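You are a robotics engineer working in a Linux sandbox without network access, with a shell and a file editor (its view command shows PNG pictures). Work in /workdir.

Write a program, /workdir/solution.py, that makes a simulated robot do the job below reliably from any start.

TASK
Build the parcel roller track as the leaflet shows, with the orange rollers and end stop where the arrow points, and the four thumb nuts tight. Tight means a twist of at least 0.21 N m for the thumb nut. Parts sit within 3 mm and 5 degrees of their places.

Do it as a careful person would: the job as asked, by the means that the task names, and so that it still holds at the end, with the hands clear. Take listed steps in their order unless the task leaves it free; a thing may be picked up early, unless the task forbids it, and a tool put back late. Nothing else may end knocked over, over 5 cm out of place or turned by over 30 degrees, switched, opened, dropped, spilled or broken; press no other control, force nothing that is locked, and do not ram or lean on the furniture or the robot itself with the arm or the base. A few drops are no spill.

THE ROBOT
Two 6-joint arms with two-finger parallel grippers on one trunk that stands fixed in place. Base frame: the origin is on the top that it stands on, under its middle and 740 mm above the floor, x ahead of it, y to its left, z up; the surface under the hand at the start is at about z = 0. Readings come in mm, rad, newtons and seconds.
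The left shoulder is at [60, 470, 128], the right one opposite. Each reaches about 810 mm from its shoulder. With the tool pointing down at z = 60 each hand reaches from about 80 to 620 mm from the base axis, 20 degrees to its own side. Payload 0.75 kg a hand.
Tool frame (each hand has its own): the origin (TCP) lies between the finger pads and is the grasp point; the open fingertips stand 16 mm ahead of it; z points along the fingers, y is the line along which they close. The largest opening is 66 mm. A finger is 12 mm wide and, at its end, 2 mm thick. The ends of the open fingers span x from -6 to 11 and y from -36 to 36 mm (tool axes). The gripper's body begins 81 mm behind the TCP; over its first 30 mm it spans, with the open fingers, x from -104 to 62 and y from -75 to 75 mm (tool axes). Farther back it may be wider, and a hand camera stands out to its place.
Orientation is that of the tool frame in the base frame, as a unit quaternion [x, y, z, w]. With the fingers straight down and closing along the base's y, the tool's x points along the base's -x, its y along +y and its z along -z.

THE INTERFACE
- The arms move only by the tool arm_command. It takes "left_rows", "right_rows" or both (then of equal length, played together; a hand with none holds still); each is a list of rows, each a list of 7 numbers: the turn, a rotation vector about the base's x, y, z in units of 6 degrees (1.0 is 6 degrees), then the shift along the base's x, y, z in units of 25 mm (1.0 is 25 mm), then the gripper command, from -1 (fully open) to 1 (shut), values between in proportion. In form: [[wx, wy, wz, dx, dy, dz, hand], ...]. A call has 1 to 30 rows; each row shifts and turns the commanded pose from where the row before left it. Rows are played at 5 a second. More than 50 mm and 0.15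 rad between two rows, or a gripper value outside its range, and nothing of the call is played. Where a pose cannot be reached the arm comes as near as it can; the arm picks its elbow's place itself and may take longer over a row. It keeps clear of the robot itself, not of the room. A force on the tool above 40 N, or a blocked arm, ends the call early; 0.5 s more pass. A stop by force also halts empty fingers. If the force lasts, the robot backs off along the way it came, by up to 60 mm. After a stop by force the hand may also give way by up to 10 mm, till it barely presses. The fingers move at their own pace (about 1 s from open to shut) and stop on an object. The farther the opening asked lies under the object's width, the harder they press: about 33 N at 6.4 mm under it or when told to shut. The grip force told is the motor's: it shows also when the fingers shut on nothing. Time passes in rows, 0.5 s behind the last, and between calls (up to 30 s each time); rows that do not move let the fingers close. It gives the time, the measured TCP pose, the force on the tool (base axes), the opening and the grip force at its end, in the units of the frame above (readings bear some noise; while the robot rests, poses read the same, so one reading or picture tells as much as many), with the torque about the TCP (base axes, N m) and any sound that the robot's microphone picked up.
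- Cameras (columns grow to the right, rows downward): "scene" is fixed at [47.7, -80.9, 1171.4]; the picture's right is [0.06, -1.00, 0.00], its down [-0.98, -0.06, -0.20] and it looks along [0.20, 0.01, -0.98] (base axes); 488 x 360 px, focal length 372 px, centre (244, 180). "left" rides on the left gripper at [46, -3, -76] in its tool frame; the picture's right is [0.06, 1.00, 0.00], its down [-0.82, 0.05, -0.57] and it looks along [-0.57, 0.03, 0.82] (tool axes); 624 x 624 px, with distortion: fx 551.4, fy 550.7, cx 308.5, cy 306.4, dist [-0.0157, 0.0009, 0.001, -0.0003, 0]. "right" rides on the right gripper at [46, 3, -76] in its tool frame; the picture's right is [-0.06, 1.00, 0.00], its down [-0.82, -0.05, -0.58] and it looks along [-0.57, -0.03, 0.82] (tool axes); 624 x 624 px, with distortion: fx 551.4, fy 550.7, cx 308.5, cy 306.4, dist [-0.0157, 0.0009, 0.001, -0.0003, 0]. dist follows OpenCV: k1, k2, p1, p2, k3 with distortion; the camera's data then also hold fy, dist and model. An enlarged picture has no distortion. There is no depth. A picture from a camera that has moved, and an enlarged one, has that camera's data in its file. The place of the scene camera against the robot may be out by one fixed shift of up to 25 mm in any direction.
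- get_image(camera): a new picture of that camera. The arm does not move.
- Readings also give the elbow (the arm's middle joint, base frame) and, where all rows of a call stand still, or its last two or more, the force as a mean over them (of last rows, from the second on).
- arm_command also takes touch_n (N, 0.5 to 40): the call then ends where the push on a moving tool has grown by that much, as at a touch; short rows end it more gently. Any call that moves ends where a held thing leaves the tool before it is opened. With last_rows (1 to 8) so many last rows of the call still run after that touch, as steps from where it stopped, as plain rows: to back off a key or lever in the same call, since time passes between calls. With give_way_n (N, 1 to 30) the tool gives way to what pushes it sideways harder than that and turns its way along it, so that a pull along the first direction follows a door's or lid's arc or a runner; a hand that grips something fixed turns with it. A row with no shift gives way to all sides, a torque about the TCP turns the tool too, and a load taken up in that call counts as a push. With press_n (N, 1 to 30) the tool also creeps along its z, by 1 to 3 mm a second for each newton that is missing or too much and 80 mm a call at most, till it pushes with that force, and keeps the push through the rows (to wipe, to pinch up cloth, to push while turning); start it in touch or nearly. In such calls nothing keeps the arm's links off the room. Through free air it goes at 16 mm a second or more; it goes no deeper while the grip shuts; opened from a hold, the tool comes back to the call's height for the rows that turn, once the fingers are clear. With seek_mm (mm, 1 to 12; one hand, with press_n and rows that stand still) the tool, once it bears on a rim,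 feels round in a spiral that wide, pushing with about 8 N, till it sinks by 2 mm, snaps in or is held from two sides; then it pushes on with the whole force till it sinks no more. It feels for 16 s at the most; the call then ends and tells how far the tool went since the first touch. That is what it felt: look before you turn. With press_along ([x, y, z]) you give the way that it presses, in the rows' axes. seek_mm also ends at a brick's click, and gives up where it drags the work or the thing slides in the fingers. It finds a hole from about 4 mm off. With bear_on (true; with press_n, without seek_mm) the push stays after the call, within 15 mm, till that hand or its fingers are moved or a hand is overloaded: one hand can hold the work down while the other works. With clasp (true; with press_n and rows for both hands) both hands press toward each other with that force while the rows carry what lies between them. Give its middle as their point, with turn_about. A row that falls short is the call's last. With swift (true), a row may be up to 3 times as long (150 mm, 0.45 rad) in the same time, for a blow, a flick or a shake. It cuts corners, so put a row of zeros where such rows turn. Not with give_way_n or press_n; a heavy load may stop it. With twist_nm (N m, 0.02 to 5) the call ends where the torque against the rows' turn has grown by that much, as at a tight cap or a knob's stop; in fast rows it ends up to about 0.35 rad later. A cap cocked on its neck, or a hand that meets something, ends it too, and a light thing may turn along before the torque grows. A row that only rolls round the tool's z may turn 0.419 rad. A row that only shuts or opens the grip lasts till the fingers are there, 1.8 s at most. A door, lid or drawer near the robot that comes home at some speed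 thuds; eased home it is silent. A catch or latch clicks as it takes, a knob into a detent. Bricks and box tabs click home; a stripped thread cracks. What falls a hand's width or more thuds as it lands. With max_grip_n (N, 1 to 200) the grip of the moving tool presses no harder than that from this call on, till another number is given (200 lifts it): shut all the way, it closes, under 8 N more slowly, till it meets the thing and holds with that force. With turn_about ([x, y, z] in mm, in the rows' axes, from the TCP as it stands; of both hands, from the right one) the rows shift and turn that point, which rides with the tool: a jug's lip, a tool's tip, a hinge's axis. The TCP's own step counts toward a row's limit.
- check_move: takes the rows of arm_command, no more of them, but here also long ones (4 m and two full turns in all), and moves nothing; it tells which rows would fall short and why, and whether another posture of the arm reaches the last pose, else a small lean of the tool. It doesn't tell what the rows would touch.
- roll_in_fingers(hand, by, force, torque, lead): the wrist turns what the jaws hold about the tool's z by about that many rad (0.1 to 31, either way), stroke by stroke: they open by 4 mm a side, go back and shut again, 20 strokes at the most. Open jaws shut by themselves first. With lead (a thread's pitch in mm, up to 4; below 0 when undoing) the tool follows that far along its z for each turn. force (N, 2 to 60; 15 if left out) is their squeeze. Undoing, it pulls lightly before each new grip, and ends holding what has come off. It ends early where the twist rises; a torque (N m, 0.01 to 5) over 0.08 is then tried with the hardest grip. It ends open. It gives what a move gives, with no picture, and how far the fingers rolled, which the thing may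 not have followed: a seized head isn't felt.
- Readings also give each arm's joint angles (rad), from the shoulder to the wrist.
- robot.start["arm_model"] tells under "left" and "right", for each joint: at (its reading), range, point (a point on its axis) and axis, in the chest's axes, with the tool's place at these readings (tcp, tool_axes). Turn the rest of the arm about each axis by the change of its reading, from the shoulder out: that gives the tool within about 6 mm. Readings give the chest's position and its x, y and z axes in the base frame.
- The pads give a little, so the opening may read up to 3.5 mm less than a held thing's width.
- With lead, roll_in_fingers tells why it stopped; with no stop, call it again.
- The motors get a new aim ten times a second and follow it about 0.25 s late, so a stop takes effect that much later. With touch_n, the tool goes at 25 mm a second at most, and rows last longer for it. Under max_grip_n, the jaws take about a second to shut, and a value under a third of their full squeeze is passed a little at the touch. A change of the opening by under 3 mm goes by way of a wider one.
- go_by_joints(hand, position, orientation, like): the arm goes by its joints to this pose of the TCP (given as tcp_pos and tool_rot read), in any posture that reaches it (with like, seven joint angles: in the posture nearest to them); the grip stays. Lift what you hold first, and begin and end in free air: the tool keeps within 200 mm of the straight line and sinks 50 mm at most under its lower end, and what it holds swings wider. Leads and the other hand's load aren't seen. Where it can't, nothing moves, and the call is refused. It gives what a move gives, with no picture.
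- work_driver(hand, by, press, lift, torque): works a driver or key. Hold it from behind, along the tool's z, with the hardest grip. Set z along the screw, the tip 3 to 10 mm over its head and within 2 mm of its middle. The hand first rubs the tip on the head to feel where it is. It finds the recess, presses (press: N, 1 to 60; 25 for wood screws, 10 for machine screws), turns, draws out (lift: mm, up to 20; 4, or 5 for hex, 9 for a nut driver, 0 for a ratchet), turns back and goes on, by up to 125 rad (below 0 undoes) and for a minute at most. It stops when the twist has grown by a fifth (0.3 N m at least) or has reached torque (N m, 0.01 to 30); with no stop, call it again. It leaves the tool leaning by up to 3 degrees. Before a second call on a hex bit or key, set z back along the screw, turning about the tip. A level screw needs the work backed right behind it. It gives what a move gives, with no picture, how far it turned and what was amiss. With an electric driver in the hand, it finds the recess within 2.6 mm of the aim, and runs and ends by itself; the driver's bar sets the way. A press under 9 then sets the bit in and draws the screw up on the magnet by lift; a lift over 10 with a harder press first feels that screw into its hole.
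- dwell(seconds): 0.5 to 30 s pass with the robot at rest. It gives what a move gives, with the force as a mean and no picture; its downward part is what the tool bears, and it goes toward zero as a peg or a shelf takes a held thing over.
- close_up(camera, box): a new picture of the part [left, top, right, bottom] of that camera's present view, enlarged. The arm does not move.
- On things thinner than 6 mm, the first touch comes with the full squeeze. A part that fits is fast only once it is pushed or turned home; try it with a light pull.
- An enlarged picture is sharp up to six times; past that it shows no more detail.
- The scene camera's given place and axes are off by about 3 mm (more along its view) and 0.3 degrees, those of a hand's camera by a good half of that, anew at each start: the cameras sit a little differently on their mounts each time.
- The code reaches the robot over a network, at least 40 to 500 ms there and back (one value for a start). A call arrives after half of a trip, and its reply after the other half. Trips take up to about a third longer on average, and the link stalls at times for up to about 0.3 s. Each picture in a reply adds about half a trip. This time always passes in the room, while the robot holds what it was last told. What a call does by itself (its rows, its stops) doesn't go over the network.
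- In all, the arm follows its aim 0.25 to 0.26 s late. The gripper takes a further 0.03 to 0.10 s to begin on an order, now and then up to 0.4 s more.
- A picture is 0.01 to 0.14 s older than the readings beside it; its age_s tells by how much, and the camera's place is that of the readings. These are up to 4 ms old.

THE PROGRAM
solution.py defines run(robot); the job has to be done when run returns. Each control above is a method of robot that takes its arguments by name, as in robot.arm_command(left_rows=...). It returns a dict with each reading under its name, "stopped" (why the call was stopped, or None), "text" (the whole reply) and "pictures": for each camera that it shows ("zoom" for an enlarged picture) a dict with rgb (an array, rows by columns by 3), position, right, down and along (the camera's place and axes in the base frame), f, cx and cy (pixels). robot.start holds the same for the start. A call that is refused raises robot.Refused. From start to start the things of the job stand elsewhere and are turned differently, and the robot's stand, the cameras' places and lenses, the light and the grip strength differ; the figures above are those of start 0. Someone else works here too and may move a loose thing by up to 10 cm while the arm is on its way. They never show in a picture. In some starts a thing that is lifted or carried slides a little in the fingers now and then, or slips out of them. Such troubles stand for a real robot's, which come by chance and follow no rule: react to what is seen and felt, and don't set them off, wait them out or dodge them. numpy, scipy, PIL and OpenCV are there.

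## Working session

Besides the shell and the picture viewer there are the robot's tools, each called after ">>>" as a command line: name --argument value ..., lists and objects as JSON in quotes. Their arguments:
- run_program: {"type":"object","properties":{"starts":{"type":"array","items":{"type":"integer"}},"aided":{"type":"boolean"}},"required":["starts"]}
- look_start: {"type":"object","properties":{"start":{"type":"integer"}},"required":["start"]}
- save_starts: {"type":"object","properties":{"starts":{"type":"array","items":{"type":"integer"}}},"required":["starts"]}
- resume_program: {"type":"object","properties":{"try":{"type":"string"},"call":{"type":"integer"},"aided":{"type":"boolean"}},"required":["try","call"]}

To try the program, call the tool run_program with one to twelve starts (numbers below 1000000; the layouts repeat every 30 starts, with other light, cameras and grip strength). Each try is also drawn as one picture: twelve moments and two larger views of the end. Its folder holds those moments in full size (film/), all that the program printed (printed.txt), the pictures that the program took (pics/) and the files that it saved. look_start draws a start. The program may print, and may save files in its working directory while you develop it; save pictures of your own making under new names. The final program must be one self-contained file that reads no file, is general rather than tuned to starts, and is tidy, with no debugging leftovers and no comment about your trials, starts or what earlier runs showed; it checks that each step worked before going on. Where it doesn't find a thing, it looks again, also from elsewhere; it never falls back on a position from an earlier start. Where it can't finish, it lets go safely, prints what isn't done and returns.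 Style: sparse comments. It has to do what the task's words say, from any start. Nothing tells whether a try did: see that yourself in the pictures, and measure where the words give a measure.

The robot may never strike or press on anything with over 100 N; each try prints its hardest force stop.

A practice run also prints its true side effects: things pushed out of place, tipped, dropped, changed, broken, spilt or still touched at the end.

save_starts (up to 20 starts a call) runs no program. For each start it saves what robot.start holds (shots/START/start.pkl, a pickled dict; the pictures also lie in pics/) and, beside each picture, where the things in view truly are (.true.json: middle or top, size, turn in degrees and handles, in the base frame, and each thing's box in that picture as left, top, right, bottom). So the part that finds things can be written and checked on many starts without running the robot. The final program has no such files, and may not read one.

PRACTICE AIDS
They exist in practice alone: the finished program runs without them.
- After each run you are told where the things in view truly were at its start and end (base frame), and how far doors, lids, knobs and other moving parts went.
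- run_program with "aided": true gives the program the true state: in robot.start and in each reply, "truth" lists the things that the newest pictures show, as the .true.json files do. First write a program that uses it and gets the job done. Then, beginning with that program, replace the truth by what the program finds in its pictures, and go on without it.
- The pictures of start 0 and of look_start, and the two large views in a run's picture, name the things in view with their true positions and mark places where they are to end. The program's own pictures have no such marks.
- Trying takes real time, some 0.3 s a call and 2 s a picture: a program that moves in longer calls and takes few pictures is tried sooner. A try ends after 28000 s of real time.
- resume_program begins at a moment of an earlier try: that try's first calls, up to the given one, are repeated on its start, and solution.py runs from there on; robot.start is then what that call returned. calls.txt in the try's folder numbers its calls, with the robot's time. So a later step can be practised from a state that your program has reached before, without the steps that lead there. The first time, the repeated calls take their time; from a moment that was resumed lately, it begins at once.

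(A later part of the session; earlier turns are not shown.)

```bash
cd /workdir && cat src/e_world.py
```

```text
# ---------------------------------------------------------------- what is known

# Guesses at how a part has slid in the fingers: the slide, how far to look round it, and how much better it has to fit.
SLIDES = [(np.eye(4), .3, 0), (np.eye(4), 1.5, .03)] + [
    (shift(x, 0, z) @ turn('y', p), amount, handicap)
    for xs, zs, ps, amount, handicap in [((0, 2, -2), (0,), (0, .016, -.016, .035, -.035), .6, .06),
                                         ((0, 7, -7), (0, 5), (0, .06, -.06, .14, -.14, .24, -.24), 2.5, .14),
                                         ((14, -14, 21, -21, 28, -28, 36, -36), (0,), (0,), 2.5, .14)]
    for p in ps for z in zs for x in xs]


def doubt(across, height, tilt, yaw):
    return np.array([across, across, height, tilt, tilt, yaw], float)


def agreement(J, ends, matched):
    """The share of edge points that match: along the part, across it or at its ends, whichever is worst."""
    w = unit(J[:, :3])[:, [0, 1, 0]] ** 2
    w[:, 2] *= ends
    return ((matched @ w + 3 * matched.mean()) / (w.sum(0) + 3)).min()


def key_points(kind):
    """The points of a part that have to meet the studs or the notches."""
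    x = {'rail': STUD_X, 'bar': STUD_X, 'stop': STUD_Y, 'steel': STUD_Y, 'orange': STUD_Y}.get(kind, 0)
    return np.array([[-x, 0, 0], [x, 0, 0], [0, 0, 15 * (kind not in ROLLERS)]], float)


class Part:
    """A part, with its pose in its holder's frame: the table's (None), the bed's or a hand's."""

    def __init__(self, kind, index):
        self.kind, self.shape, self.index = kind, SHAPES[kind], index
        self.T, self.holder, self.lost = np.eye(4), None, True
        self.goal = self.seat = self.rack = None
        self.racked = self.found = self.askew = False

    def upset(self):
        """Notes that the part may lie with another side up."""
        self.askew = self.kind not in ROLLERS

    def off_seat(self):
        X = key_points(self.kind)
        return norm(apply(self.T, X) - apply(self.seat, X)).max()


class World:
    """A Kalman filter over the errors of arms and cameras and the poses of all parts, fed with edges in pictures."""

    def __init__(self, start):
        self.arms = {name: Arm(name, start) for name in ('left', 'right')}
        for i, arm in enumerate(self.arms.values()):
            arm.index = 6 + 30 * i + np.arange(30)
        self.scene = np.zeros(6)
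        kinds = [kind for kind, count in COUNT.items() for _ in range(count)]
        self.parts = [Part(kind, 66 + 6 * i + np.arange(6)) for i, kind in enumerate(kinds)]
        self.bed, self.whites = self.parts[0], {}
        self.leaflets, self.ruled_out, self.shunned = [], [], []
        self.forget()

    def forget(self):
        """Keeps the estimates, but doubts them as much as at first."""
        self.P = np.diag(np.r_[doubt(15, 15, .006, .006), ARM_DOUBT, ARM_DOUBT, np.zeros(6 * len(self.parts))] ** 2)
        for p in self.known():
            self.lay(p, p.T)

    def of(self, *kinds):
        return [p for p in self.parts if p.kind in kinds]

    def refit(self, views):
        """Fits the same pictures anew, now that the errors are known well enough for the filter to be linear."""
        self.forget()
        prior = np.diag(self.P).copy()
        x = np.concatenate([self.scene] + [np.r_[a.x[:REST.start], np.zeros(6)] for a in self.arms.values()])
        for view in views:
            self.advance(view)
            self.observe(view, limit=3)
        self.nudge(self.P[:, :len(x)] @ (-x / np.maximum(prior[:len(x)], 1e-12)))

    def lose(self, part):
        """Notes that a part is not where it was thought to be."""
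        self.ruled_out.append((part.kind, self.where(part)[:2, 3]))
        part.lost = True

    def other(self, arm):
        return self.arms['right' if arm.name == 'left' else 'left']

    def put(self, part, T, holder, sigma):
        """Sets a part's pose in the base frame afresh."""
        part.holder, part.lost, part.racked = holder, False, False
        part.T = inv(self.frame(holder)[0]) @ T
        self.P[part.index] = self.P[:, part.index] = 0
        self.blur(part, sigma)

    def blur(self, part, sigma, axes=None):
        """Adds doubt to a part's pose, along the axes of the base or of another thing."""
        R = self.where(axes)[:3, :3].T @ self.where(part)[:3, :3]
        A = block_diag(R.T, R.T) * sigma
        if part.kind in ROLLERS + ROUND:
            A[3 if part.kind in ROLLERS else 5] = 0
        self.P[np.ix_(part.index, part.index)] += A @ A.T

    def loosen(self, part, amount):
        """A held part may have slid along the pads, and turned on them."""
        self.blur(part, amount * np.array([1, .15, 1, .004, .015, .004]), part.holder)

    def built(self):
        return [p for p in self.parts if p is self.bed or p.goal is not None]

    def jostle(self):
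        """The bed may have slid a little, and the parts on it within their play."""
        self.blur(self.bed, doubt(.7, 0, 0, .003))
        for p in self.parts:
            if p.goal is not None and p.kind != 'nut':
                play = 1. if p.kind in ROLLERS else .6
                self.put(p, self.where(self.bed) @ p.seat, self.bed, doubt(play, .3, .3 / p.shape.size, play / p.shape.size))

    def frame(self, thing, postures=None):
        """A thing's pose, and how it moves with the filter's state."""
        G = np.zeros((6, len(self.P)))
        if thing is None:
            return np.eye(4), G
        if isinstance(thing, Part):
            T, G = self.frame(thing.holder, postures)
            T = T @ thing.T
            G[:, thing.index] = adjoint(T)
            return T, G
        a = postures[thing.name] if postures else thing.a
        F = thing.true_frames(a)
        J, i = thing.twists(F), thing.index
        G[:, i[ZERO]], G[:, i[SAG]] = J, J * thing.loads(a)
        G[:, i[BASE]], G[:, i[REST]] = adjoint(pose(thing.shoulder)), adjoint(F[-1])
        return F[-1], G

    def where(self, thing, postures=None):
        if isinstance(thing, Part):
            return self.where(thing.holder, postures) @ thing.T
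        return np.eye(4) if thing is None else thing.tool(postures[thing.name] if postures else None)

    def lowest(self, part):
        return apply(self.where(part), part.shape.skin)[:, 2].min()

    def camera(self, view):
        if view.camera == 'scene':
            G = np.zeros((6, len(self.P)))
            G[:, :6] = adjoint(view.given)
            return view.given @ exp6(self.scene), G
        arm = self.arms[view.camera]
        T, G = self.frame(arm, view.postures)
        T = T @ arm.mount @ exp6(arm.x[MOUNT])
        G[:, arm.index[MOUNT]] = adjoint(T)
        return T, G

    def fixtures(self):
        for p in self.parts:
            if p.racked:
                p.rack = flat(*p.T[:2, 3], 0, yaw_of(p.T))
        return [(RACK, p.rack) for p in self.parts if p.rack is not None] + [(MAST, np.eye(4))]

    def bodies(self, parts, postures=None):
        arms = [b for name, arm in self.arms.items() for b in arm.bodies(postures[name] if postures else None)]
        return [(p.shape, self.where(p, postures)) for p in parts] + self.fixtures() + arms

    def known(self):
        return [p for p in self.parts if not p.lost]

    def accept(self, view):
        """Notes the arms' postures for a new picture, and balances its colours."""
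        if view.camera in self.arms:
            arm = self.arms[view.camera]
            a = arm.angles(view.given @ inv(arm.mount))
            arm.a = arm.a + wrap(a - arm.a)
        view.postures = {name: arm.a for name, arm in self.arms.items()}
        self.advance(view)
        self.whites[view.camera] = view.balance(self.camera(view)[0], self.bodies(self.known()), self.whites.get(view.camera))
        return view

    def advance(self, view):
        """What the arm model leaves unexplained changes as the arm moves."""
        for name, arm in self.arms.items():
            i, keep = arm.index[REST], np.exp(-norm(view.postures[name] - arm.last_seen) / .5 - .02)
            arm.x[REST] *= keep
            self.P[i] *= keep
            self.P[:, i] *= keep
            self.P[i, i] += (1 - keep ** 2) * ARM_DOUBT[REST] ** 2
            arm.last_seen = view.postures[name]

    def save(self):
        return self.P.copy(), self.scene.copy(), [a.x.copy() for a in self.arms.values()], [p.T for p in self.parts]

    def restore(self, saved):
        self.P, self.scene = saved[0].copy(), saved[1].copy()
        for arm, x in zip(self.arms.values(), saved[2]):
            arm.x = x.copy()
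        for part, T in zip(self.parts, saved[3]):
            part.T = T

    def nudge(self, dx):
        self.scene += dx[:6]
        for arm in self.arms.values():
            arm.x += dx[arm.index]
        for part in self.parts:
            part.T = part.T @ exp6(dx[part.index])

    def rate(self, views, part):
        """The share of a part's edges that fit these pictures, and how many there are."""
        n, share = np.array([self.observe(view, [part], learn=False).get(part, (0, 0)) for view in views]).T
        return np.sqrt(n) @ share / max(np.sqrt(n).sum(), 1), n.sum()

    def acquire(self, views, part, place, nudges, least, enough=.8):
        """Fits a part from several first guesses, made by place(nudge), and keeps the best one if it fits well enough."""
        before, state = self.save(), (part.holder, part.lost, part.racked)
        best = least, None
        for nudge in nudges:
            place(nudge)
            for view in views:
                self.observe(view, [part])
            share, n = self.rate(views, part)
            if share > best[0] and n >= 20 and self.lowest(part) > -4:
                best = share, self.save()
            self.restore(before)
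            if share > enough and best[1]:
                break
        if best[1]:
            self.restore(best[1])
        else:
            part.holder, part.lost, part.racked = state
        return bool(best[1])

    def acquire_lying(self, view, part, T, least=.66):
        if part.kind in ROUND:
            T = flat(*apply(T, part.shape.middle), np.arctan2(-T[0, 1], T[1, 1]))
            return self.acquire([view], part, lambda D: self.lay(part, T, D), rests(part.kind)[:None if part.askew else 1], least, 1)
        steps = (0, 0), (8, 0), (-8, 0), (0, 7), (0, -7), (18, 0), (-18, 0), (8, 7), (8, -7), (-8, 7), (-8, -7), (34, 0), (-34, 0)
        T = flat(*T[:3, 3], yaw_of(T))
        return self.acquire([view], part, lambda d: self.lay(part, T @ shift(*d)), steps, least)

    def track(self, views, part):
        """Fits a held part, trying first small slides, then large ones; gives the share of its edges that fit."""
        before = self.save()
        best, fitted = .3, before
        for D, amount, handicap in SLIDES:
            if best > .76 - 1.5 * handicap:
                break
            part.T = D @ part.T
            self.loosen(part, amount)
            for view in views:
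                self.observe(view, [part])
            share, n = self.rate(views, part)
            share -= handicap * (.8 + 80 / max(n, 1))
            if share > best and n >= 20:
                best, fitted = share, self.save()
            self.restore(before)
        self.restore(fitted)
        return self.rate(views, part)[0]

    def turn_faces(self, view, nut):
        """Turns a nut that lies flat so that its twelve faces run along the upper edges of its head."""
        x = np.arange(-18, 18, .2)
        image, _ = view.from_above(inv(self.where(nut)) @ self.camera(view)[0], x, x, 10 + 5 * nut.T[2, 2])
        dx, dy = np.gradient(cv2.GaussianBlur(image, (0, 0), 1.5), axis=(0, 1))
        slope = (dx + 1j * dy)[abs(np.hypot(x[:, None], x) - 13.6) < .9]
        nut.T = nut.T @ turn('z', np.angle((abs(slope) * np.exp(12j * np.angle(slope))).sum()) / 12)

    def lay(self, part, T, rest=np.eye(4)):
        racked = part.kind in ROLLERS and T[2, 3] > 17
        height = RACK_HEIGHT if racked else 10 * (part.kind in ROLLERS)
        self.put(part, flat(*T[:2, 3], height, yaw_of(T)) @ rest, None, doubt(40, .3 if racked else .05, .04 / part.shape.size, .1))
        part.racked = racked

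    def aim(self, view, reach=90):
        """Turns a hand camera that is still far off until the parts lie about where it shows them."""
        Tc, G = self.camera(view)
        parts = self.known()
        bodies = self.bodies(parts, view.postures)
        S = view.samples(Tc, bodies, range(len(parts)), 10)
        if len(S['u']) < 60:
            return
        rolls = DEG * np.arange(-6, 6.1, 2)
        sets = [dict(S, u=view.c + (S['u'] - view.c) @ turn('z', r)[:2, :2]) for r in rolls]
        sets = [{name: a[view.within(s['u'])] for name, a in s.items()} for s in sets]
        _, i, d = view.best_shift(sets, reach)
        # The shift tells where the middle of the parts lies in the picture, the roll how they are turned.
        centre = view.rays(S['u'].mean(0)[None])[0]
        z = S['z'].mean()
        seen = self.frame(parts[np.bincount(S['body']).argmax()], view.postures)[1]
        D = inv(adjoint(Tc)) @ (seen - G)
        H = np.array([[1 / z, 0, -centre[0] / z, 0, 1, 0], [0, 1 / z, -centre[1] / z, -1, 0, 0], [0, 0, 0, 0, 0, 1]]) @ D
        gain = self.P @ H.T @ inv(H @ self.P @ H.T + np.diag([.008, .008, .025]) ** 2)
        self.nudge(gain @ np.r_[d / view.f, -rolls[i]])

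    def observe(self, view, only=None, limit=6., learn=True):
        """Fits the parts to a picture. Gives for each part how many edge points should show and the share that do."""
        parts = self.known()
        Tc, Gc = self.camera(view)
        bodies = self.bodies(parts, view.postures)
        S = view.samples(Tc, bodies, [i for i, p in enumerate(parts) if only is None or p in only])
        counts = np.bincount(S['body'], minlength=len(parts))
        used = np.flatnonzero(counts >= 6)
        if not len(used):
            return {}
        S = {name: a[counts[S['body']] >= 6] for name, a in S.items()}
        rows = [np.flatnonzero(S['body'] == i) for i in used]
        Z = [inv(Tc) @ bodies[i][1] for i in used]
        pad = np.eye(7, 6)
        D = np.vstack([pad @ inv(adjoint(bodies[i][1])) @ (self.frame(parts[i], view.postures)[1] - Gc) for i in used])
        shake = np.vstack([pad @ inv(adjoint(z)) for z in Z]) * doubt(.1, .1, .0003, .0003)
        scale = view.f[0] / S['z']
        # Each part has seven unknowns: its pose, and by how much glare and blur make it look wider.
        slack = np.concatenate([(.05 + .2 / scale[k].mean()) * np.r_[doubt(1, 1, *[1 / parts[i].shape.size] * 2), 1.3]
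                                for i, k in zip(used, rows)])
        C = D @ self.P @ D.T + shake @ shake.T + np.diag(slack ** 2)
        fine = np.maximum(.6, np.array([p.shape.rough for p in parts])[S['body']] * scale)
        ends = (abs(S['X'][:, 0]) > 135) & (S['inner'] != GREY) & (S['inner'] != STEEL)
        y, u, J = np.zeros(len(C)), S['u'].copy(), np.zeros((len(scale), 7))
        J[:, 6] = scale * (S['inner'] != S['outer']) * (S['inner'] != HOLE)
        body, valid = np.searchsorted(used, S['body']), np.ones(len(used))
        for stage in range(7):
            spread = np.zeros(len(u))
            for b, k in enumerate(rows):
                own = slice(7 * b, 7 * b + 7)
                M = Z[b] @ exp6(y[own][:6])
                Xc = apply(M, S['X'][k])
                u[k] = view.pixels(Xc) + S['n'][k] * J[k, 6:] * y[own][6]
                g = S['n'][k] * view.f / Xc[:, 2:]
                g = np.c_[g, -(g * Xc[:, :2]).sum(1) / Xc[:, 2]] @ M[:3, :3]
                J[k, :6] = np.c_[g, np.cross(S['X'][k], g)]
                spread[k] = np.sqrt(((J[k] @ C[own, own]) * J[k]).sum(1))
            if stage == 0:
                reach = np.clip(3 * spread + 2, 0, np.minimum(limit * scale + 2, 36))
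                tracked = np.array([np.median(spread[k] / scale[k]) < 2 for k in rows])
            else:
                reach = .6 * reach
            final = (reach < 5 * fine).all() or stage == 6
            reach = np.maximum(reach, 4 * fine)
            offset, fit = view.match(S, u, reach)
            step = np.zeros(len(C))
            for tight in .6, .4, .25, .18, .18, .18:
                r = offset - (J * step.reshape(-1, 7)[body]).sum(1)
                matched = (fit > 0) & (abs(r) < 1.5 * fine)
                if final and tight < .2:
                    share = np.array([agreement(J[k], ends[k], matched[k]) for k in rows])
                    valid = (share > .4) | tracked & np.array([matched[k].mean() > .5 for k in rows])
                w = valid[body] * fit / (1 + (r / (tight * reach)) ** 2) ** 2 * .25 / fine ** 2
                A = block_diag(*[(J[k].T * w[k]) @ J[k] for k in rows])
                pull = np.concatenate([(J[k].T * w[k]) @ offset[k] for k in rows]) + A @ y
                keep = inv(np.eye(len(C)) + A @ C)
                step = C @ keep @ pull - y
            y += step
            if final:
                break
        if learn:
            PD = self.P @ D.T
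            self.nudge(PD @ keep @ pull)
            self.P -= PD @ keep @ A @ PD.T
            self.P = (self.P + self.P.T) / 2
        view.fit = S, u, r, fit
        return {parts[i]: (len(k), s) for i, k, s in zip(used, rows, share)}
```

```bash
cd /workdir && cat src/f_find.py src/h_rig.py
```

```text
# ---------------------------------------------------------------- finding parts

AREA = (20, 690), (-560, 660)
CELL = 1.5
SPOTS = np.array([[x, y, 0.] for x in range(120, 560, 25) for y in range(-400, 500, 25)])


def mean_share(result):
    return sum(n * s for n, s in result.values()) / (sum(n for n, _ in result.values()) + 30)


def ringed(name, x, y, gap, weight=1.):
    """A patch of a map that counts for a part, with a border that counts against it."""
    return [(name, -x, x, -y, y, weight),
            (name, -x, x, y + gap, y + gap + 5, -.35 * weight), (name, -x, x, -y - gap - 5, -y - gap, -.35 * weight),
            (name, x + gap, x + gap + 5, -y, y, -.15 * weight), (name, -x - gap - 5, -x - gap, -y, y, -.15 * weight)]


def mirrored(name, x0, x1, y0, y1, weight):
    return [(name, x0, x1, y0, y1, weight / 2), (name, -x1, -x0, -y1, -y0, weight / 2)]


# For each kind: the turns to try, in degrees, and the patches (map, x from, x to, y from, y to, weight) that make its score.
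TEMPLATES = {
    'bed': (range(0, 360, 4), [('red', -105, 50, -7, 7, .5), ('red', 55, 80, -16, 16, .3), ('red', 80, 104, -4, 4, .2),
                               ('red', -105, 45, 15, 30, -.5), ('red', -105, 45, -30, -15, -.5)]),
    'rail': (range(0, 180, 2), ringed('blue', 153, 6, 7)),
    'bar': (range(0, 180, 2), ringed('yellow', 153, 5, 6)),
    'stop': (range(0, 180, 5), mirrored('red', 34, 72, -6, 6, .7) + [('black', -26, 26, -9, 9, .3), ('red', -24, 24, -6, 6, -.7)]
             + mirrored('red', 34, 72, 13, 19, -.5)),
    'orange': (range(0, 180, 5), ringed('orange', 44, 7, 10)),
    'steel': (range(0, 180, 5), ringed('shiny', 44, 8, 10) + mirrored('cap', 45, 51, -6, 6, .6)),
    'nut': ([0], ringed('brass', 10, 10, 7)),
    'spacer': ([0], ringed('dark', 6, 6, 7, 1.2)),
}
# A map's material, and two heights at which a part's footprint shows that material from any side.
FOOTPRINTS = {'red': (RED, 10, 10), 'blue': (BLUE, 4, 22), 'yellow': (YELLOW, 4, 15), 'black': (BLACK, 10, 22),
              'orange': (ORANGE, 22, 22), 'brass': (BRASS, 4, 15), 'dark': (BLACK, 4, 10), 'wood': (WOOD, 4, 4)}


class Plan:
    """A picture as maps of materials, seen from above."""

    def __init__(self, view, Tc, area=AREA):
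        self.xs, self.ys = (np.arange(lo, hi, CELL) for lo, hi in area)
        self.view, self.Tc, self.layers, self.maps = view, Tc, {}, {}

    def layer(self, z):
        if z not in self.layers:
            image, covered = self.view.from_above(self.Tc, self.xs, self.ys, z)
            self.layers[z] = traits(image), covered
        return self.layers[z]

    def material(self, m, z):
        seen, covered = self.layer(z)
        return likeness(seen, m, (.07, .07, .06)) * covered

    def map(self, name):
        if name in FOOTPRINTS and name not in self.maps:
            m, low, high = FOOTPRINTS[name]
            self.maps[name] = np.minimum(self.material(m, low), self.material(m, high))
        elif name not in self.maps:
            (red, blue, level), covered = self.layer(22)
            plain = np.exp(-(np.maximum(red, 0) / .16) ** 2 - (np.minimum(blue, 0) / .2) ** 2) * (red > -.3) * covered
            window = np.ones((7, 7), np.uint8)
            high, low = cv2.dilate(level, window), cv2.erode(level, window)
            self.maps['shiny'] = plain * np.clip(((high - low) / (high + .1) - .1) / .2, 0, 1) * (level > .25)
            self.maps['cap'] = np.clip((cv2.morphologyEx(level, cv2.MORPH_CLOSE, window) / (level + .1) - 1), 0, 1) * covered
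        return np.float32(self.maps[name])

    def at(self, name, X):
        i, j = (np.clip(((v - axis[0]) / CELL).round().astype(int), 0, len(axis) - 1) for v, axis in zip(X.T, (self.xs, self.ys)))
        return self.map(name)[i, j]

    def proposals(self, kind, least=.3, most=14):
        """Likely poses on the table, the best first."""
        turns, patches = TEMPLATES[kind]
        seeds = np.argwhere(cv2.blur(self.map('black' if kind == 'stop' else patches[0][0]), (7, 7)) > .3)
        seeds = seeds[seeds.sum(1) % 2 == 0] if len(seeds) > 8000 else seeds
        if not len(seeds):
            return []
        best, angle = np.zeros(len(seeds)), np.zeros(len(seeds))
        for degrees in turns:
            R = turn('z', degrees * DEG)[:2, :2]
            p = seeds @ R
            reach = np.array([max(abs(v) for q in patches for v in q[i:i + 2]) for i in (1, 3)]) / CELL + 3
            origin = np.floor(p.min(0) - reach)
            size = (p.max(0) + reach - origin).astype(int) + 1
            M = np.c_[R[::-1, ::-1], (R @ origin)[::-1]]
            i, j = (p - origin).round().astype(int).T
            sums, score = {}, 0
            for name, *box, weight in patches:
                if name not in sums:
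                    sums[name] = cv2.integral(cv2.warpAffine(self.map(name), M, tuple(size[::-1]),
                                                             flags=cv2.WARP_INVERSE_MAP), sdepth=cv2.CV_32F)
                x0, x1, y0, y1 = np.round(np.array(box) / CELL).astype(int) + [0, 1, 0, 1]
                s = sums[name]
                score += weight * (s[i + x1, j + y1] - s[i + x0, j + y1] - s[i + x1, j + y0] + s[i + x0, j + y0]) / (x1 - x0) / (y1 - y0)
            angle[score > best] = degrees * DEG
            best = np.maximum(best, score)
        X, found = np.c_[self.xs[seeds[:, 0]], self.ys[seeds[:, 1]]], []
        while best.max() > least and len(found) < most:
            k = best.argmax()
            found.append((flat(*X[k], 0, angle[k]), best[k]))
            d = abs((X - X[k]) @ found[-1][0][:2, :2])
            best[(d < [.25 * SHAPES[kind].size + 9, 13]).all(1)] = 0
        return found


def discover(world, view, area=AREA, kinds=COUNT):
    """Looks in a picture for the parts that are missing; gives those that it finds."""
    plan, found = Plan(view, world.camera(view)[0], area), []
    beside = [[x, y, 0] for x in range(-40, 41, 10) for y in (-20, -17, 17, 20)]
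    for kind in kinds:
        missing = [p for p in world.of(kind) if p.lost]
        for T, score in plan.proposals(kind) if missing else ():
            racked = kind in ROLLERS and plan.at('wood', apply(T, beside)[:, :2]).mean() > .3
            T = T @ shift(z=RACK_HEIGHT if racked else 10 * (kind in ROLLERS))
            skin = apply(T, SHAPES[kind].skin)
            inside = [apply(inv(world.where(p)), skin) for p in world.known()]
            if any(((X > p.shape.lo - 3) & (X < p.shape.hi + 3)).all(1).mean() > .1 for X, p in zip(inside, world.known())):
                continue
            if score < .5 or any(k == kind and norm(X - T[:2, 3]) < 10 for k, X in world.ruled_out):
                continue
            part = min(missing, key=lambda p: norm(p.T[:2, 3] - T[:2, 3]))
            if not world.acquire_lying(view, part, T):
                if score < .8 or kind in ROLLERS + ROUND and not racked:
                    continue
                world.lay(part, T)
            part.found = True
            found.append(part)
            missing.remove(part)
            if not missing:
                break
    return found


class Silhouettes:
    """Tells for points in space how many pictures show a beam's colour there, less how many show something bright."""

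    def __init__(self, world, views, part):
        self.views, self.half, material = [], part.shape.hi[0], BEAMS[part.kind]
        self.axis = np.array([0, 0, SECTIONS[part.kind][-1][2] / 2])
        bodies = [(p.shape, world.where(p)) for p in world.known() if p is not part] + [(LEAFLET, T) for T in world.leaflets]
        for view in views:
            Tc, seen = world.camera(view)[0], traits(view.image)
            colour, other = likeness(seen, material, (.07, .07, .06)), np.zeros(view.image.shape[:2], np.uint8)
            u = np.argwhere(colour > .3)[:, ::-1]
            other[u[:, 1], u[:, 0]] = np.isin(cast(Tc[:3, 3], view.rays(u) @ Tc[:3, :3].T, bodies)[1], (material, BRASS, ROBOT))
            votes = colour - 1 + np.maximum(colour, likeness(seen, ROBOT))
            self.views.append((view, inv(Tc), votes * (1 - cv2.dilate(other, np.ones((5, 5))))))

    def votes(self, X, heights=(0,)):
        total = 0
        for view, M, votes in self.views:
            Xc = apply(M, X + np.outer(heights, [0, 0, 1])[:, None])
            u = view.pixels(Xc)
            i = np.clip(u.round(), 0, view.size - 1).astype(int)
            total = total + (votes[i[..., 1], i[..., 0]] * (view.within(u) & (Xc[..., 2] > 20))).min(0)
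        return total

    def slide(self, middle, along, step=2., thickness=10.):
        """The shift of a beam along its own line that gets most votes, at its top and bottom alike, and their mean."""
        n = int(self.half / step)
        x = step * np.arange(-2 * n, 2 * n + 1)
        votes = self.votes(middle + np.outer(x, along), (-thickness / 2, thickness / 2))
        score = np.convolve(votes, np.ones(2 * n + 1), 'valid') / (2 * n + 1)
        k = np.argmax(score - .25 * abs(x[n:-n]) / (2 * self.half))
        return x[n + k], score[k]

    def line(self, near):
        """A pose, right but for its roll, of the beam somewhere round a spot; None if nothing like it shows."""
        spans = np.clip(near[:2, None] + [-350, 350], *np.array(AREA).T[..., None] + [[[-60], [0]], [[0], [0]]])
        X = np.stack(np.meshgrid(*[np.arange(*s, 5.) for s in spans], np.arange(4., 125, 5)), -1).reshape(-1, 3)
        votes = self.votes(X) - X[:, 2] / 500
        X = X[votes > max(.5, .7 * votes.max())]
        pairs = X[np.random.default_rng(0).integers(len(X), size=(400, 2))] if len(X) > 20 else ()
        lines = [(*self.slide((a + b) / 2, unit(b - a), 6), (a + b) / 2, unit(b - a)) for a, b in pairs if norm((b - a)[:2]) > 40]
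        if not lines:
            return None
        x, score, middle, along = max(lines, key=lambda line: line[1] - line[2][2] / 500)
        for _ in range(3):
            t = (X - middle) @ along
            own = X[(abs(t - x) < self.half) & (norm(X - middle - np.outer(t, along)) < 24)]
            if len(own) < 10:
                return None
            middle, along = own.mean(0), np.linalg.eigh(np.cov(own.T))[1][:, 2]
            x, score = self.slide(middle, along)
        T = flat(*middle + x * along, np.arctan2(along[1], along[0])) @ turn('y', -np.arcsin(along[2]))
        return T if score > .25 else None


def fit_beam(world, views, part, T, axis):
    """Fits a beam that lies along the x axis of T, any side up."""
    def place(guess):
        world.put(part, guess, None, np.zeros(6))
        part.T = shift(z=max(0, -world.lowest(part))) @ part.T
        world.blur(part, np.array([4, 3, 3, .15, 4 / part.shape.size, 4 / part.shape.size]), part)

    rolls = turn('x', PI / 4 * np.array([0, 2, 1, -1, -2, 4, 3, -3][:4 if part.kind == 'bar' else 8]))
    if world.acquire(views, part, place, [shift(z=z) @ T @ roll @ pose(-axis) for z in (0, -6, -12) for roll in rolls], .4, 1):
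        part.lost = not world.acquire(views, part, place, [shift(z=z) @ part.T for z in (0, -2, 2)], .48, 1)
    return not part.lost


def coverage(world, view, spot):
    """How much of the table round a spot a picture shows."""
    X, Tc = spot + [[x, y, 0] for x in range(-80, 81, 40) for y in range(-80, 81, 40)], world.camera(view)[0]
    hidden = cast(Tc[:3, 3], X - Tc[:3, 3], world.bodies([]))[2] >= 0
    return (view.within(view.pixels(apply(inv(Tc), X))) & ~hidden).mean()


def find_bed(world, view):
    """Finds the bed again, with all that is built on it, after it has been shifted."""
    bed, parts, T = world.bed, world.known(), world.bed.T
    Tc, yaws, sets = world.camera(view)[0], DEG * np.arange(-30, 31, 2.5), []
    for yaw in yaws:
        bed.T = T @ turn('z', yaw)
        sets.append(view.samples(Tc, world.bodies(parts), [parts.index(p) for p in world.built()], 10))
    _, i, d = view.best_shift(sets, 130 * view.f[0] / Tc[2, 3])
    middle = T[:3, 3] + [0, 0, 25]
    ray = view.rays(view.pixels(apply(inv(Tc), middle))[None] + d)[0] @ Tc[:3, :3].T
    world.lay(bed, flat(*Tc[:3, 3] + ray * (middle[2] - Tc[2, 3]) / ray[2], yaw_of(T) + yaws[i]))
    for _ in range(2):
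        result = world.observe(view, world.built())
    return mean_share(result) > .5


def find_leaflets(world, views):
    """The leaflet's foot is the first long line behind the bed. Those of the jobs next door stand in line with it."""
    racks = [T[1, 3] for shape, T in world.fixtures() if shape is RACK] + [world.bed.T[1, 3] + y for y in (-350, 350)]
    middle = (min(racks) + max(racks)) / 2
    xs = np.arange(apply(world.bed.T, world.bed.shape.skin)[:, 0].max() + 35, AREA[0][1])
    images = [view.from_above(world.camera(view)[0], xs, middle + np.arange(-190., 190), 0)[0] for view in views]
    level = cv2.GaussianBlur(np.max(images, 0).mean(2), (0, 0), .6)
    line = np.median(abs(level[2:] - level[:-2]), 1)
    X = np.vstack([apply(p.T, p.shape.skin) for p in world.known()])
    line[xs[1:-1] < X[abs(X[:, 1] - middle) < 190, 0].max()] = 0
    world.leaflets = [shift(xs[np.argmax(line > .5 * line.max())] - 2, middle + y) @ turn('y', .58) for y in (-790, 0, 790)]


# ---------------------------------------------------------------- moving and looking

def pace(amount):
    """Shares of a way that takes this many rows at full speed, with a gentle start and end."""
    n = 1
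    while np.minimum(np.minimum(np.arange(n) + 1, n - np.arange(n)) / 2.5, 1).sum() < amount:
        n += 1
    speed = np.minimum(np.minimum(np.arange(n) + 1, n - np.arange(n)), 2.5)
    return speed.cumsum() / speed.sum()


def rows_needed(poses, speed):
    steps = np.array([log6(inv(a) @ b) for a, b in zip(poses, poses[1:])])
    return len(steps) * max(norm(steps[:, :3]).max() / speed, norm(steps[:, 3:]).max() / .115)


class Rig:
    def __init__(self, robot):
        self.robot, self.world = robot, World(robot.start)
        self.arms = list(self.world.arms.values())
        self.lenses = {name: View(name, picture) for name, picture in robot.start['pictures'].items()}

    def call(self, control, **arguments):
        try:
            return getattr(self.robot, control)(**arguments)
        except self.robot.Refused as refusal:
            raise Trouble('%s was refused: %s' % (control, refusal))

    def send(self, arm, rows, **options):
        for i in range(0, len(rows), 30):
            part = [[*map(float, row), arm.squeeze] for row in rows[i:i + 30]]
            try:
                reply = self.call('arm_command', **{arm.name + '_rows': part}, **options)
            except Trouble:
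                arm.drive.resume()
                raise
            for each in self.arms:
                each.read(reply)
            if reply['stopped'] or 'press_n' in options:
                arm.drive.resume()
            if reply['stopped'] and options:
                break
            if reply['stopped']:
                raise Trouble('the %s arm %s' % (arm.name, reply['stopped']))
        return reply

    def play(self, arm, path, touching=False):
        """Leads the arm through postures, allowing for its joints' friction and sag."""
        drive, start = arm.drive, arm.a
        rows, sliding = [], np.zeros(6)
        for last, a in zip([start, *path], path):
            sliding = np.clip(sliding + (a - last) / .001, -1, 1)
            T = drive.aim(a, sliding)
            rows.append(np.r_[log6(T @ inv(drive.command))[3:] / (6 * DEG), (T - drive.command)[:3, 3] / 25])
            drive.command = T
        self.send(arm, rows)
        error = log6(inv(arm.tool(path[-1])) @ arm.tool())
        if norm(error[:3]) > 25 or norm(error[3:]) > .12:
            drive.resume()
            raise Trouble('the %s arm fell short' % arm.name)
        if not touching:
            drive.learn(start, path[-1], sliding)

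    def swing(self, arm, goal):
        t = pace(rows_needed(arm.frames(np.linspace(arm.a, goal, 16))[-1], 38))
        self.play(arm, arm.a + t[:, None] * (goal - arm.a))

    def travel(self, arm, goal):
        try:
            route = Space(self.world, arm).route(goal)
        except Trouble:
            if self.world.other(arm).held:
                raise
            self.make_way(self.world.other(arm))
            route = Space(self.world, arm).route(goal)
        for a in route:
            if abs(a - arm.a).max() > .02:
                self.swing(arm, a)

    def make_way(self, arm):
        for a in Space(self.world, arm).route(arm.aside(.15, 250, 240)):
            self.swing(arm, a)

    def glide(self, arm, T, speed=12., touching=False):
        """Takes the tool straight to the true pose T."""
        now = arm.tool()
        self.trace(arm, between(now, T, pace(rows_needed([now, T], speed))), touching)

    def stir(self, arm, T, radius):
        """Takes the tool slowly to T, in spirals round its way."""
        t = np.linspace(0, 1, 61)[1:]
        aside = radius * np.sin(2 * PI * t)[:, None] * np.c_[np.cos(42 * t), np.sin(42 * t)]
        self.trace(arm, np.array([shift(*d) for d in aside]) @ between(arm.tool(), T, t), True)

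    def trace(self, arm, poses, touching):
        path = arm.a + wrap(arm.solve(poses) - arm.a)
        if arm.room(path).min() < min(-.05, arm.room(arm.a)):
            raise Trouble('the %s arm cannot reach' % arm.name)
        self.play(arm, path, touching)

    def miss(self, arm, T, points):
        """How far points of the tool are from where T has them; height counts for less."""
        return norm((apply(arm.tool(), points) - apply(T, points)) * [1, 1, .35]).max()

    def settle(self, arm, T, points, tolerance, tries=8):
        for _ in range(tries):
            self.glide(arm, T)
            if self.miss(arm, T, points) < tolerance:
                break

    def roll(self, arm, by, step=.4, **options):
        """Turns the hand about its own axis; tells whether a rising twist stopped it."""
        n, drive = int(abs(by) / step) + 1, arm.drive
        drive.command = drive.command @ turn('z', by)
        reply = self.send(arm, [np.r_[drive.command[:3, 2] * by / n / (6 * DEG), 0, 0, 0]] * n, **options)
        return 'torque' in (reply['stopped'] or '')

    def rise(self, arm, height, back=0., speed=15., touching=False):
        """Takes the tool up, and back along the fingers, as well as the joints allow."""
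        now = arm.tool()
        T = arm.within_reach(shift(z=height) @ now @ shift(z=-back))
        path = arm.a + wrap(arm.solve(between(now, T, pace(rows_needed([now, T], speed)))) - arm.a)
        self.play(arm, np.clip(path, np.minimum(arm.limits[0] - .04, arm.a), np.maximum(arm.limits[1] + .04, arm.a)), touching)

    def grip(self, arm, width):
        arm.squeeze = float(np.clip(1 - width / 33, -1, 1))
        self.send(arm, np.zeros((1, 6)))

    def picture(self, camera, box=None):
        if box is None:
            return self.call('get_image', camera=camera)['pictures'][camera]
        return self.call('close_up', camera=camera, box=[int(v) for v in box])['pictures']['zoom']

    def shoot(self, camera, box=None):
        return View(camera, self.picture(camera, box))

    def eye(self, arm, a=None):
        return arm.tool(a) @ arm.mount @ exp6(arm.x[MOUNT])

    def frame_round(self, arm, X):
        """The box of the arm's camera that holds these points, or None if that is about all of it."""
        lens = self.lenses[arm.name]
        u = lens.pixels(apply(inv(self.eye(arm)), X))
        side = max(np.ptp(u, axis=0).max(), lens.size[0] / 4)
        corner = np.clip((u.min(0) + u.max(0) - side) / 2, 0, lens.size - side)
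        return np.r_[corner, corner + side] if side < .8 * lens.size.min() else None

    def overview(self):
        """The scene camera's view of the table, enlarged piece by piece."""
        lens = self.lenses['scene']
        u = np.clip(lens.pixels(apply(inv(lens.given), [[x, y, 0] for x in (50, 650) for y in (-500, 620)])), 0, lens.size)
        size = -(-lens.size // 3)
        lo, hi = u.min(0), u.max(0)
        xs, ys = (np.linspace(lo[i], hi[i] - size[i], int((hi[i] - lo[i]) / (size[i] - 3)) + 1).astype(int) for i in (0, 1))
        tiles = [self.picture('scene', (x, y, x + size[0], y + size[1])) for x in xs for y in ys]
        return self.world.accept(stitch(self.picture('scene'), tiles))

    def look(self, arm):
        return self.world.accept(self.shoot(arm.name))

    def look_together(self, arm, points):
        """Pictures from the other arm's camera and from the arm's own."""
        watcher, before = self.world.other(arm), arm.a
        second, own = self.shoot(watcher.name, self.frame_round(watcher, points)), self.look(arm)
        arm.a = (before + arm.a) / 2
        self.world.accept(second)
        arm.a = own.postures[arm.name]
        return second, own

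    def post_watcher(self, arm, part):
        """Brings the other arm's camera to where it sees the held part across the holding arm's line of sight."""
        world, watcher = self.world, self.world.other(arm)
        X = apply(world.where(part), part.shape.skin[::len(part.shape.skin) // 25 + 1])
        target, space = X.mean(0), Space(world, watcher, rolls=np.arange(12 if part.kind == 'nut' else 1) / 2)
        A = space.viewpoints(target, (320, 420, 520) if part.shape.size > 100 else (280, 360, 460), 45)
        if min(space.clearance(watcher.a, watcher.width)) > 25 and unit(target - self.eye(watcher)[:3, 3]) @ self.eye(watcher)[:3, 2] > .96:
            A = np.vstack([A, watcher.a])
        if not len(A):
            return
        eyes = self.eye(watcher, A)[:, :3, 3]
        cost = 3 * (unit(target - eyes) @ unit(target - self.eye(arm)[:3, 3])) ** 2 + norm(target - eyes) / 300
        cost += .25 * abs(A - watcher.a).max(1) + .6 * (A != watcher.a).any(1)
        bodies = [(part.shape, world.where(part))] + arm.bodies()
        best = np.argsort(cost)[:60]
        hidden = np.array([(cast(eyes[k], unit(X - eyes[k]), bodies)[2] > 0).mean() for k in best])
        for k in best[np.argsort(cost[best] + 4 * hidden)][:4]:
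            try:
                route = space.route(A[k])
            except Trouble:
                continue
            for a in route:
                if abs(a - watcher.a).max() > .02:
                    self.swing(watcher, a)
            return
```

```bash
cd /workdir && sed -n 1,340p src/i_job.py
```

```text
# ---------------------------------------------------------------- the job

# Small shifts to try when a part has caught on a stud.
DITHER = np.array([[0, 0], [0, 0], [1, 0], [-.5, .9], [-.5, -.9], [.5, .9], [.5, -.9]])


class Job(Rig):
    def __init__(self, robot):
        super().__init__(robot)
        self.move, self.site, self.failures, self.bed_astray = None, None, 0, False

    # ------------------------------------------------------------ finding

    def park(self, X=SPOTS):
        """Takes the arms to where they hide the fewest of these spots from the scene camera; gives those still hidden."""
        eye, hidden = self.lenses['scene'].given[:3, 3], np.zeros(len(X), bool)
        for arm in self.arms:
            A = [arm.aside(swing, radius, 290) for swing in (PI / 2, .9, .3, -.3) for radius in (230, 330, 430)]
            behind = np.array([cast(eye, X - eye, arm.bodies(a))[2] >= 0 for a in A])
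            k = np.argmax(behind.mean(1) < behind.mean(1).min() + .02)
            self.travel(arm, A[k])
            hidden |= behind[k]
        return X[hidden]

    def review(self, view, part):
        """Fits the parts to a picture; tells whether it shows this loose part at or near its pose."""
        world = self.world
        n, share = world.observe(view).get(part, (0, 0))
        if part.holder is None and (part.kind in ROUND if part.askew else share < .5):
            if world.acquire_lying(view, part, part.T, max(.55, share + .05) if part.askew else max(.66, share + .25)):
                return True
        return share > .35 and n >= 15

    def find_from_afar(self):
        """Finds the bed, and most parts, with the scene camera; gives its pictures."""
        world, unseen, views = self.world, SPOTS, []
        while len(views) < 3 and (world.bed.lost or len(unseen) > .05 * len(SPOTS)):
            unseen = self.park(unseen if len(unseen) else SPOTS)
            views.append(self.overview())
            world.observe(views[-1])
            discover(world, views[-1])
        if world.bed.lost:
            raise Trouble('the track bed is not to be seen')
        find_leaflets(world, views)
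        return views

    def survey(self):
        """Finds the parts, and learns from them where the arms and cameras truly are."""
        world, overviews, views = self.world, self.find_from_afar(), []
        for arm in self.arms:
            own = np.array([p.T[:3, 3] for p in world.known() if (p.T - world.bed.T)[1, 3] * arm.side > 0] or [world.bed.T[:3, 3]])
            middle, side = world.bed.T[:3, 3] * [1, 1, 0], np.array([0, arm.side, 0])
            targets = [middle, middle, middle + 70 * side, own.mean(0), own[(own @ side).argmax()] - 60 * side,
                       middle + 100 * side + [120, 0, 0], middle]
            count = 0
            for target in targets * 2:
                view = self.calibrate(arm, target, count)
                views += [view] * bool(view)
                count += bool(view)
                if count == len(targets):
                    break
            else:
                raise Trouble('the %s camera does not show the parts' % arm.name)
            self.make_way(arm)
        world.refit(views + overviews)
        try:
            for part in world.known()[1:]:
                if world.rate(views, part)[0] < .4:
                    self.verify(part)
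            self.search(*GOALS)
        except Trouble as trouble:
            print('Going on for now:', trouble)
        find_leaflets(world, overviews)

    def calibrate(self, arm, target, count):
        """Looks at the target from where that tells most about the arm."""
        world, space = self.world, Space(self.world, arm)
        A = space.viewpoints(target, (420,) if count == 0 else (280, 350), 70 if count < 2 else 40)
        A = A[np.random.default_rng(len(A)).permutation(len(A))[:120]]
        if not len(A):
            return None
        gains = []
        for a in A:
            T, G = world.frame(arm, {arm.name: a})
            D = inv(adjoint(T)) @ (G - world.frame(world.bed)[1]) / doubt(.5, .5, .002, .002)[:, None]
            gains.append(np.linalg.slogdet(np.eye(6) + D @ world.P @ D.T)[1] * (count > 0) - .3 * abs(a - arm.a).max()
                         - 8 * (1 + T[2, 2]) * (count == 0))
        try:
            self.travel(arm, A[np.argmax(gains)])
        except Trouble:
            return None
        view, saved = self.look(arm), world.save()
        if count == 0:
            world.aim(view)
        if mean_share(world.observe(view, limit=12 if count < 3 else 6)) < .5:
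            world.restore(saved)
            return None
        return view

    def aim_at(self, target, distances, arm, earlier=()):
        """Brings a hand's camera to look at a spot from a new side: steeply down, or unlike the earlier views."""
        self.grip(arm, 66)
        A = Space(self.world, arm, alone=True).viewpoints(target, distances, 30)
        A = A[(abs(A - arm.a).max(1) > .3) & (self.eye(arm, A)[:, 2, 2] < -.72)] if len(A) else A
        if len(A):
            avoid = np.array([view.given[:3, 2] for view in earlier] or [[0, 0, 1]])
            goal = A[np.argmin(4 * (self.eye(arm, A)[:, :3, 2] @ avoid.T).max(1) + .4 * abs(A - arm.a).max(1))]
            self.clear_for(arm, goal[None])
            self.travel(arm, goal)

    def look_at(self, target, distances, earlier=()):
        arm = min(self.arms, key=lambda a: norm(a.shoulder[:2] - target[:2]))
        self.aim_at(target, distances, arm, earlier)
        return self.look(arm)

    def verify(self, part):
        """Looks at a loose part from near by, and gives it up if it is not there."""
        self.world.blur(part, doubt(1.5, 0, 0, 1 / part.shape.size))
        if not any(self.review(self.look_at(self.world.where(part)[:3, 3], d), part) for d in ((280, 340), (240, 400))):
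            self.world.lose(part)
            part.found = False

    def find_on_bed(self, part):
        """Looks whether a part that has left the fingers lies in one of its places, or hangs over it on the studs."""
        world, last = self.world, self.world.where(part)
        for goal in self.open_goals(part.kind):
            T = world.where(world.bed) @ goal
            if part.lost and norm((T - last)[:2, 3]) < 60:
                view = self.look_at(T[:3, 3], (280, 340))
                world.jostle()
                world.observe(view)
                tilts = [shift(z=STUD_STEP - goal[2, 3] - STUD_X * abs(p)) @ turn('y', p) for p in (0, .025, -.025, .05, -.05)]
                nudges = [np.eye(4)] + tilts[:{'rail': 5, 'bar': 5, 'stop': 1, 'spacer': 1}.get(part.kind, 0)]
                if world.acquire([view], part, lambda D: world.put(part, T @ D, world.bed, doubt(1, 1.5, .01, .01)), nudges, .66):
                    part.seat = goal
                    part.goal = goal if part.off_seat() < 2.8 else None

    def locate(self, part):
        """Looks for a fallen beam from several sides, since it may lie any way up, and on other things."""
        world = self.world
        self.park()
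        views, last = [self.overview()], world.where(part)[:3, 3] * [1, 1, 0]
        for count in range(8):
            world.observe(views[-1])
            silhouettes = Silhouettes(world, views[-4:], part)
            T = silhouettes.line(last)
            if count > 2 and T is not None and fit_beam(world, views[-3:], part, T, silhouettes.axis):
                part.found = True
                return
            views.append(self.look_at(last if T is None else T[:3, 3] * [1, 1, count > 0], (330, 400), views[-3:]))

    def search(self, *kinds):
        """Looks for missing parts: where they were last, then with the scene camera, then all over the table."""
        world = self.world

        def missing():
            return [p for p in world.of(*kinds) if p.lost]

        def scan(x, y, distances=(330, 400)):
            view = self.look_at(np.array([x, y, 0.]), distances)
            world.observe(view)
            area = np.clip([[x - 220, x + 220], [y - 220, y + 220]], *np.array(AREA).T[..., None])
            for part in discover(world, view, area, kinds):
                self.verify(part)

        for part in missing():
            if part.found and part.kind != 'nut':
                self.find_on_bed(part)
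            if part.lost and part.askew and part.kind in BEAMS:
                self.locate(part)
            for distances in ((330, 380), (420, 480)) * part.found:
                if part.lost:
                    scan(*world.where(part)[:2, 3], distances)
        if missing():
            self.park()
            view = self.overview()
            world.observe(view)
            for part in discover(world, view, kinds=kinds):
                self.verify(part)
            spots = np.array([[x, y, 0.] for y in (0, -170, 170, -340, 340, 500, -480) for x in (140, 320, 500)])
            racks = [p.rack[:3, 3] for p in world.parts if p.rack is not None and set(missing()) & set(world.of(*ROLLERS))]
            for x, y, _ in racks[::2] + sorted(spots, key=lambda X: coverage(world, view, X)):
                if missing():
                    scan(x, y)
        for part in missing():
            part.upset()
        if missing():
            world.ruled_out = []
            raise Trouble('the %s is not to be found' % NAMES[missing()[0].kind])

    def relocate(self):
        self.park()
        if not find_bed(self.world, self.overview()):
            raise Trouble('the track bed is not to be seen')
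        self.bed_astray = False

    # ------------------------------------------------------------ carrying

    def clear_for(self, arm, A, reach=80):
        """Moves the other arm away if it is near any of these postures, or within reach of the fingers."""
        centres, radii = arm.balls(A)
        centres = np.concatenate([centres, apply(arm.tool(A), [[0, 0, -30]])], 1)
        there, sizes = Space(self.world, arm).other
        gap = (norm(centres[:, :, None] - there) - np.r_[radii, max(reach, 80)][:, None] - sizes).min()
        if gap < 45 and not self.world.other(arm).held:
            self.make_way(self.world.other(arm))

    def grip_pose(self, move):
        return self.world.where(move.part) @ move.spin @ move.grasp.T

    def sight(self, move):
        """Looks at the part from the hand that is to take it; gives the pose to grip it in."""
        world, arm, part = self.world, move.arm, move.part
        planned, view = self.grip_pose(move), self.look(arm)
        if part.holder in self.arms:
            self.follow([view], part)
            return self.grip_pose(move)
        world.blur(part, doubt(1, 0, 0, .5 / part.shape.size))
        if not self.review(view, part):
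            world.lose(part)
            raise Trouble('the %s is not where it was' % NAMES[part.kind])
        if part.kind == 'nut' and abs(part.T[2, 2]) > .9:
            world.turn_faces(view, part)
        if part.shape.size > 100:
            silhouettes, T = Silhouettes(world, [view, world.accept(self.shoot('scene'))], part), world.where(part)
            thickness = abs(T[2, 1:3]) @ (part.shape.hi - part.shape.lo)[1:] - 4
            slide, _ = silhouettes.slide(apply(T, silhouettes.axis), T[:3, 0], 2., thickness)
            if abs(slide) > 8:
                part.T = part.T @ shift(slide)
                world.blur(part, np.array([4, 1, 0, 0, 0, .005]), part)
        T = self.grip_pose(move)
        cost = Space(world, arm, part, alone=True).site_costs(T[None], move.grasp.width + PICK_GAP - 2, TAKING[:3])
        if norm((T - planned)[:3, 3]) > 25 or norm(log6(inv(planned) @ T)[3:]) > .6 or np.isinf(cost[0]):
            raise Trouble('the %s has to be taken another way' % NAMES[part.kind])
        return T

    def take(self, move):
        """Closes the fingers on a part that lies somewhere, or is in the other hand."""
        world, arm, part, grasp = self.world, move.arm, move.part, move.grasp
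        T = self.site = self.grip_pose(move)
        start = arm.solve(T @ shift(z=-LIFT))
        self.clear_for(arm, start[None], part.shape.size)
        arm.squeeze = -1.
        self.travel(arm, start)
        self.glide(arm, T @ shift(z=8 - LIFT))
        T = self.sight(move)
        self.grip(arm, grasp.width + PICK_GAP)
        points, over = np.array([[-30., 0, 16], [30, 0, 16]]), shift(z=-grasp.depth)
        self.glide(arm, T @ over)
        T = self.sight(move)
        if self.miss(arm, T @ over, points) > 2:
            self.settle(arm, T @ over, points, 2, 4)
        self.glide(arm, T @ shift(z=-6), 6)
        self.settle(arm, T, points, .8, 4)
        self.grip(arm, 0)
        if not grasp.width - 4.5 < arm.width < grasp.width + 2:
            part.lost = part.holder not in self.arms
            raise Trouble('the fingers missed the %s' % NAMES[part.kind])
        world.put(part, world.where(part) @ move.spin, arm, doubt(1, 1, .006, .006))
        arm.held, world.other(arm).held = part, None
        self.move, self.site, self.failures = move, None, 0

    def pick(self, move):
        arm, part = move.arm, move.part
        may_stick = part.askew or part.holder is self.world.bed
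        self.take(move)
        if may_stick:
            self.withdraw(arm)
        else:
            self.rise(arm, LIFT)
        if not arm.held:
            raise Trouble('the %s sticks' % NAMES[part.kind])
        self.follow([self.look(arm)], part)

    def hand_over(self, move):
        giver, part = move.arm, move.part
        self.site = move.end @ move.grasp.T
        meeting = giver.solve(self.site)
        self.clear_for(giver, meeting[None], part.shape.size)
        self.travel(giver, meeting)
        self.follow([self.look(giver)], part)
        self.take(move.after._replace(part=part))
        self.grip(giver, move.grasp.width + PICK_GAP)
        self.rise(giver, 0, LIFT)
        self.grip(giver, 66)
        self.follow([self.look(giver), self.look(move.after.arm)], part)
        self.make_way(giver)

    def withdraw(self, arm):
        """Lifts a hand straight up, clear of the studs. It lets go of a part that sticks."""
        start, step = arm.tool(), 7 if arm.held else 14
        for z in np.arange(start[2, 3], 124, step) + step:
            T = arm.tool()
            self.rise(arm, np.clip(z - T[2, 3], 0, 25), speed=7, touching=True)
            if arm.held and arm.pull > 16:
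                self.glide(arm, T, 7, touching=True)
                self.abandon(arm)

    def abandon(self, arm):
        """Opens the fingers; where the part then lies has to be found out."""
        part = arm.held
        self.release(arm, None, self.world.where(part))
        self.world.lay(part, part.T * [[1], [1], [0], [1]])
        part.lost = True
        part.upset()

    def follow(self, views, part):
        """Fits pictures of a held part, which may have slid in the fingers."""
        world, built = self.world, []
        for view in views:
            result = world.observe(view, [p for p in world.known() if p is not part])
            built += [result[p] for p in world.built() if p in result]
        if len(views) > 1 and sum(n * (s - .3) for n, s in built) < 0:
            self.bed_astray = True
            raise Trouble('the track bed is not where it was')
        if world.track(views, part) < .3:
            raise Trouble('the %s is not to be seen in the fingers' % NAMES[part.kind])

    def seat(self, move):
        """Where the part belongs on the bed; a roller goes by the rails as they lie."""
        if move.part.kind not in ROLLERS:
            return move.end
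        x = move.goal[0, 3]
        a, b = sorted((apply(p.T, [x * np.sign(p.T[0, 0]), 0, 0]) for p in self.world.of('rail')), key=lambda X: X[1])
        return flat(*(a + b)[:2] / 2, 0, np.arctan2(a[0] - b[0], b[1] - a[1])) @ shift(-x) @ move.end

    def target(self, z):
        """The tool pose that holds the part right over its place, at height z."""
        world, move = self.world, self.move
        return world.where(world.bed) @ shift(z=z - move.end[2, 3]) @ self.seat(move) @ inv(move.part.T)

    def heights(self):
        """How high the two ends of the held part are."""
        part = self.move.part
        return apply(self.world.where(part), key_points(part.kind)[:2])[:, 2]

    def watch(self, touched=False):
        arm, part = self.move.arm, self.move.part
```

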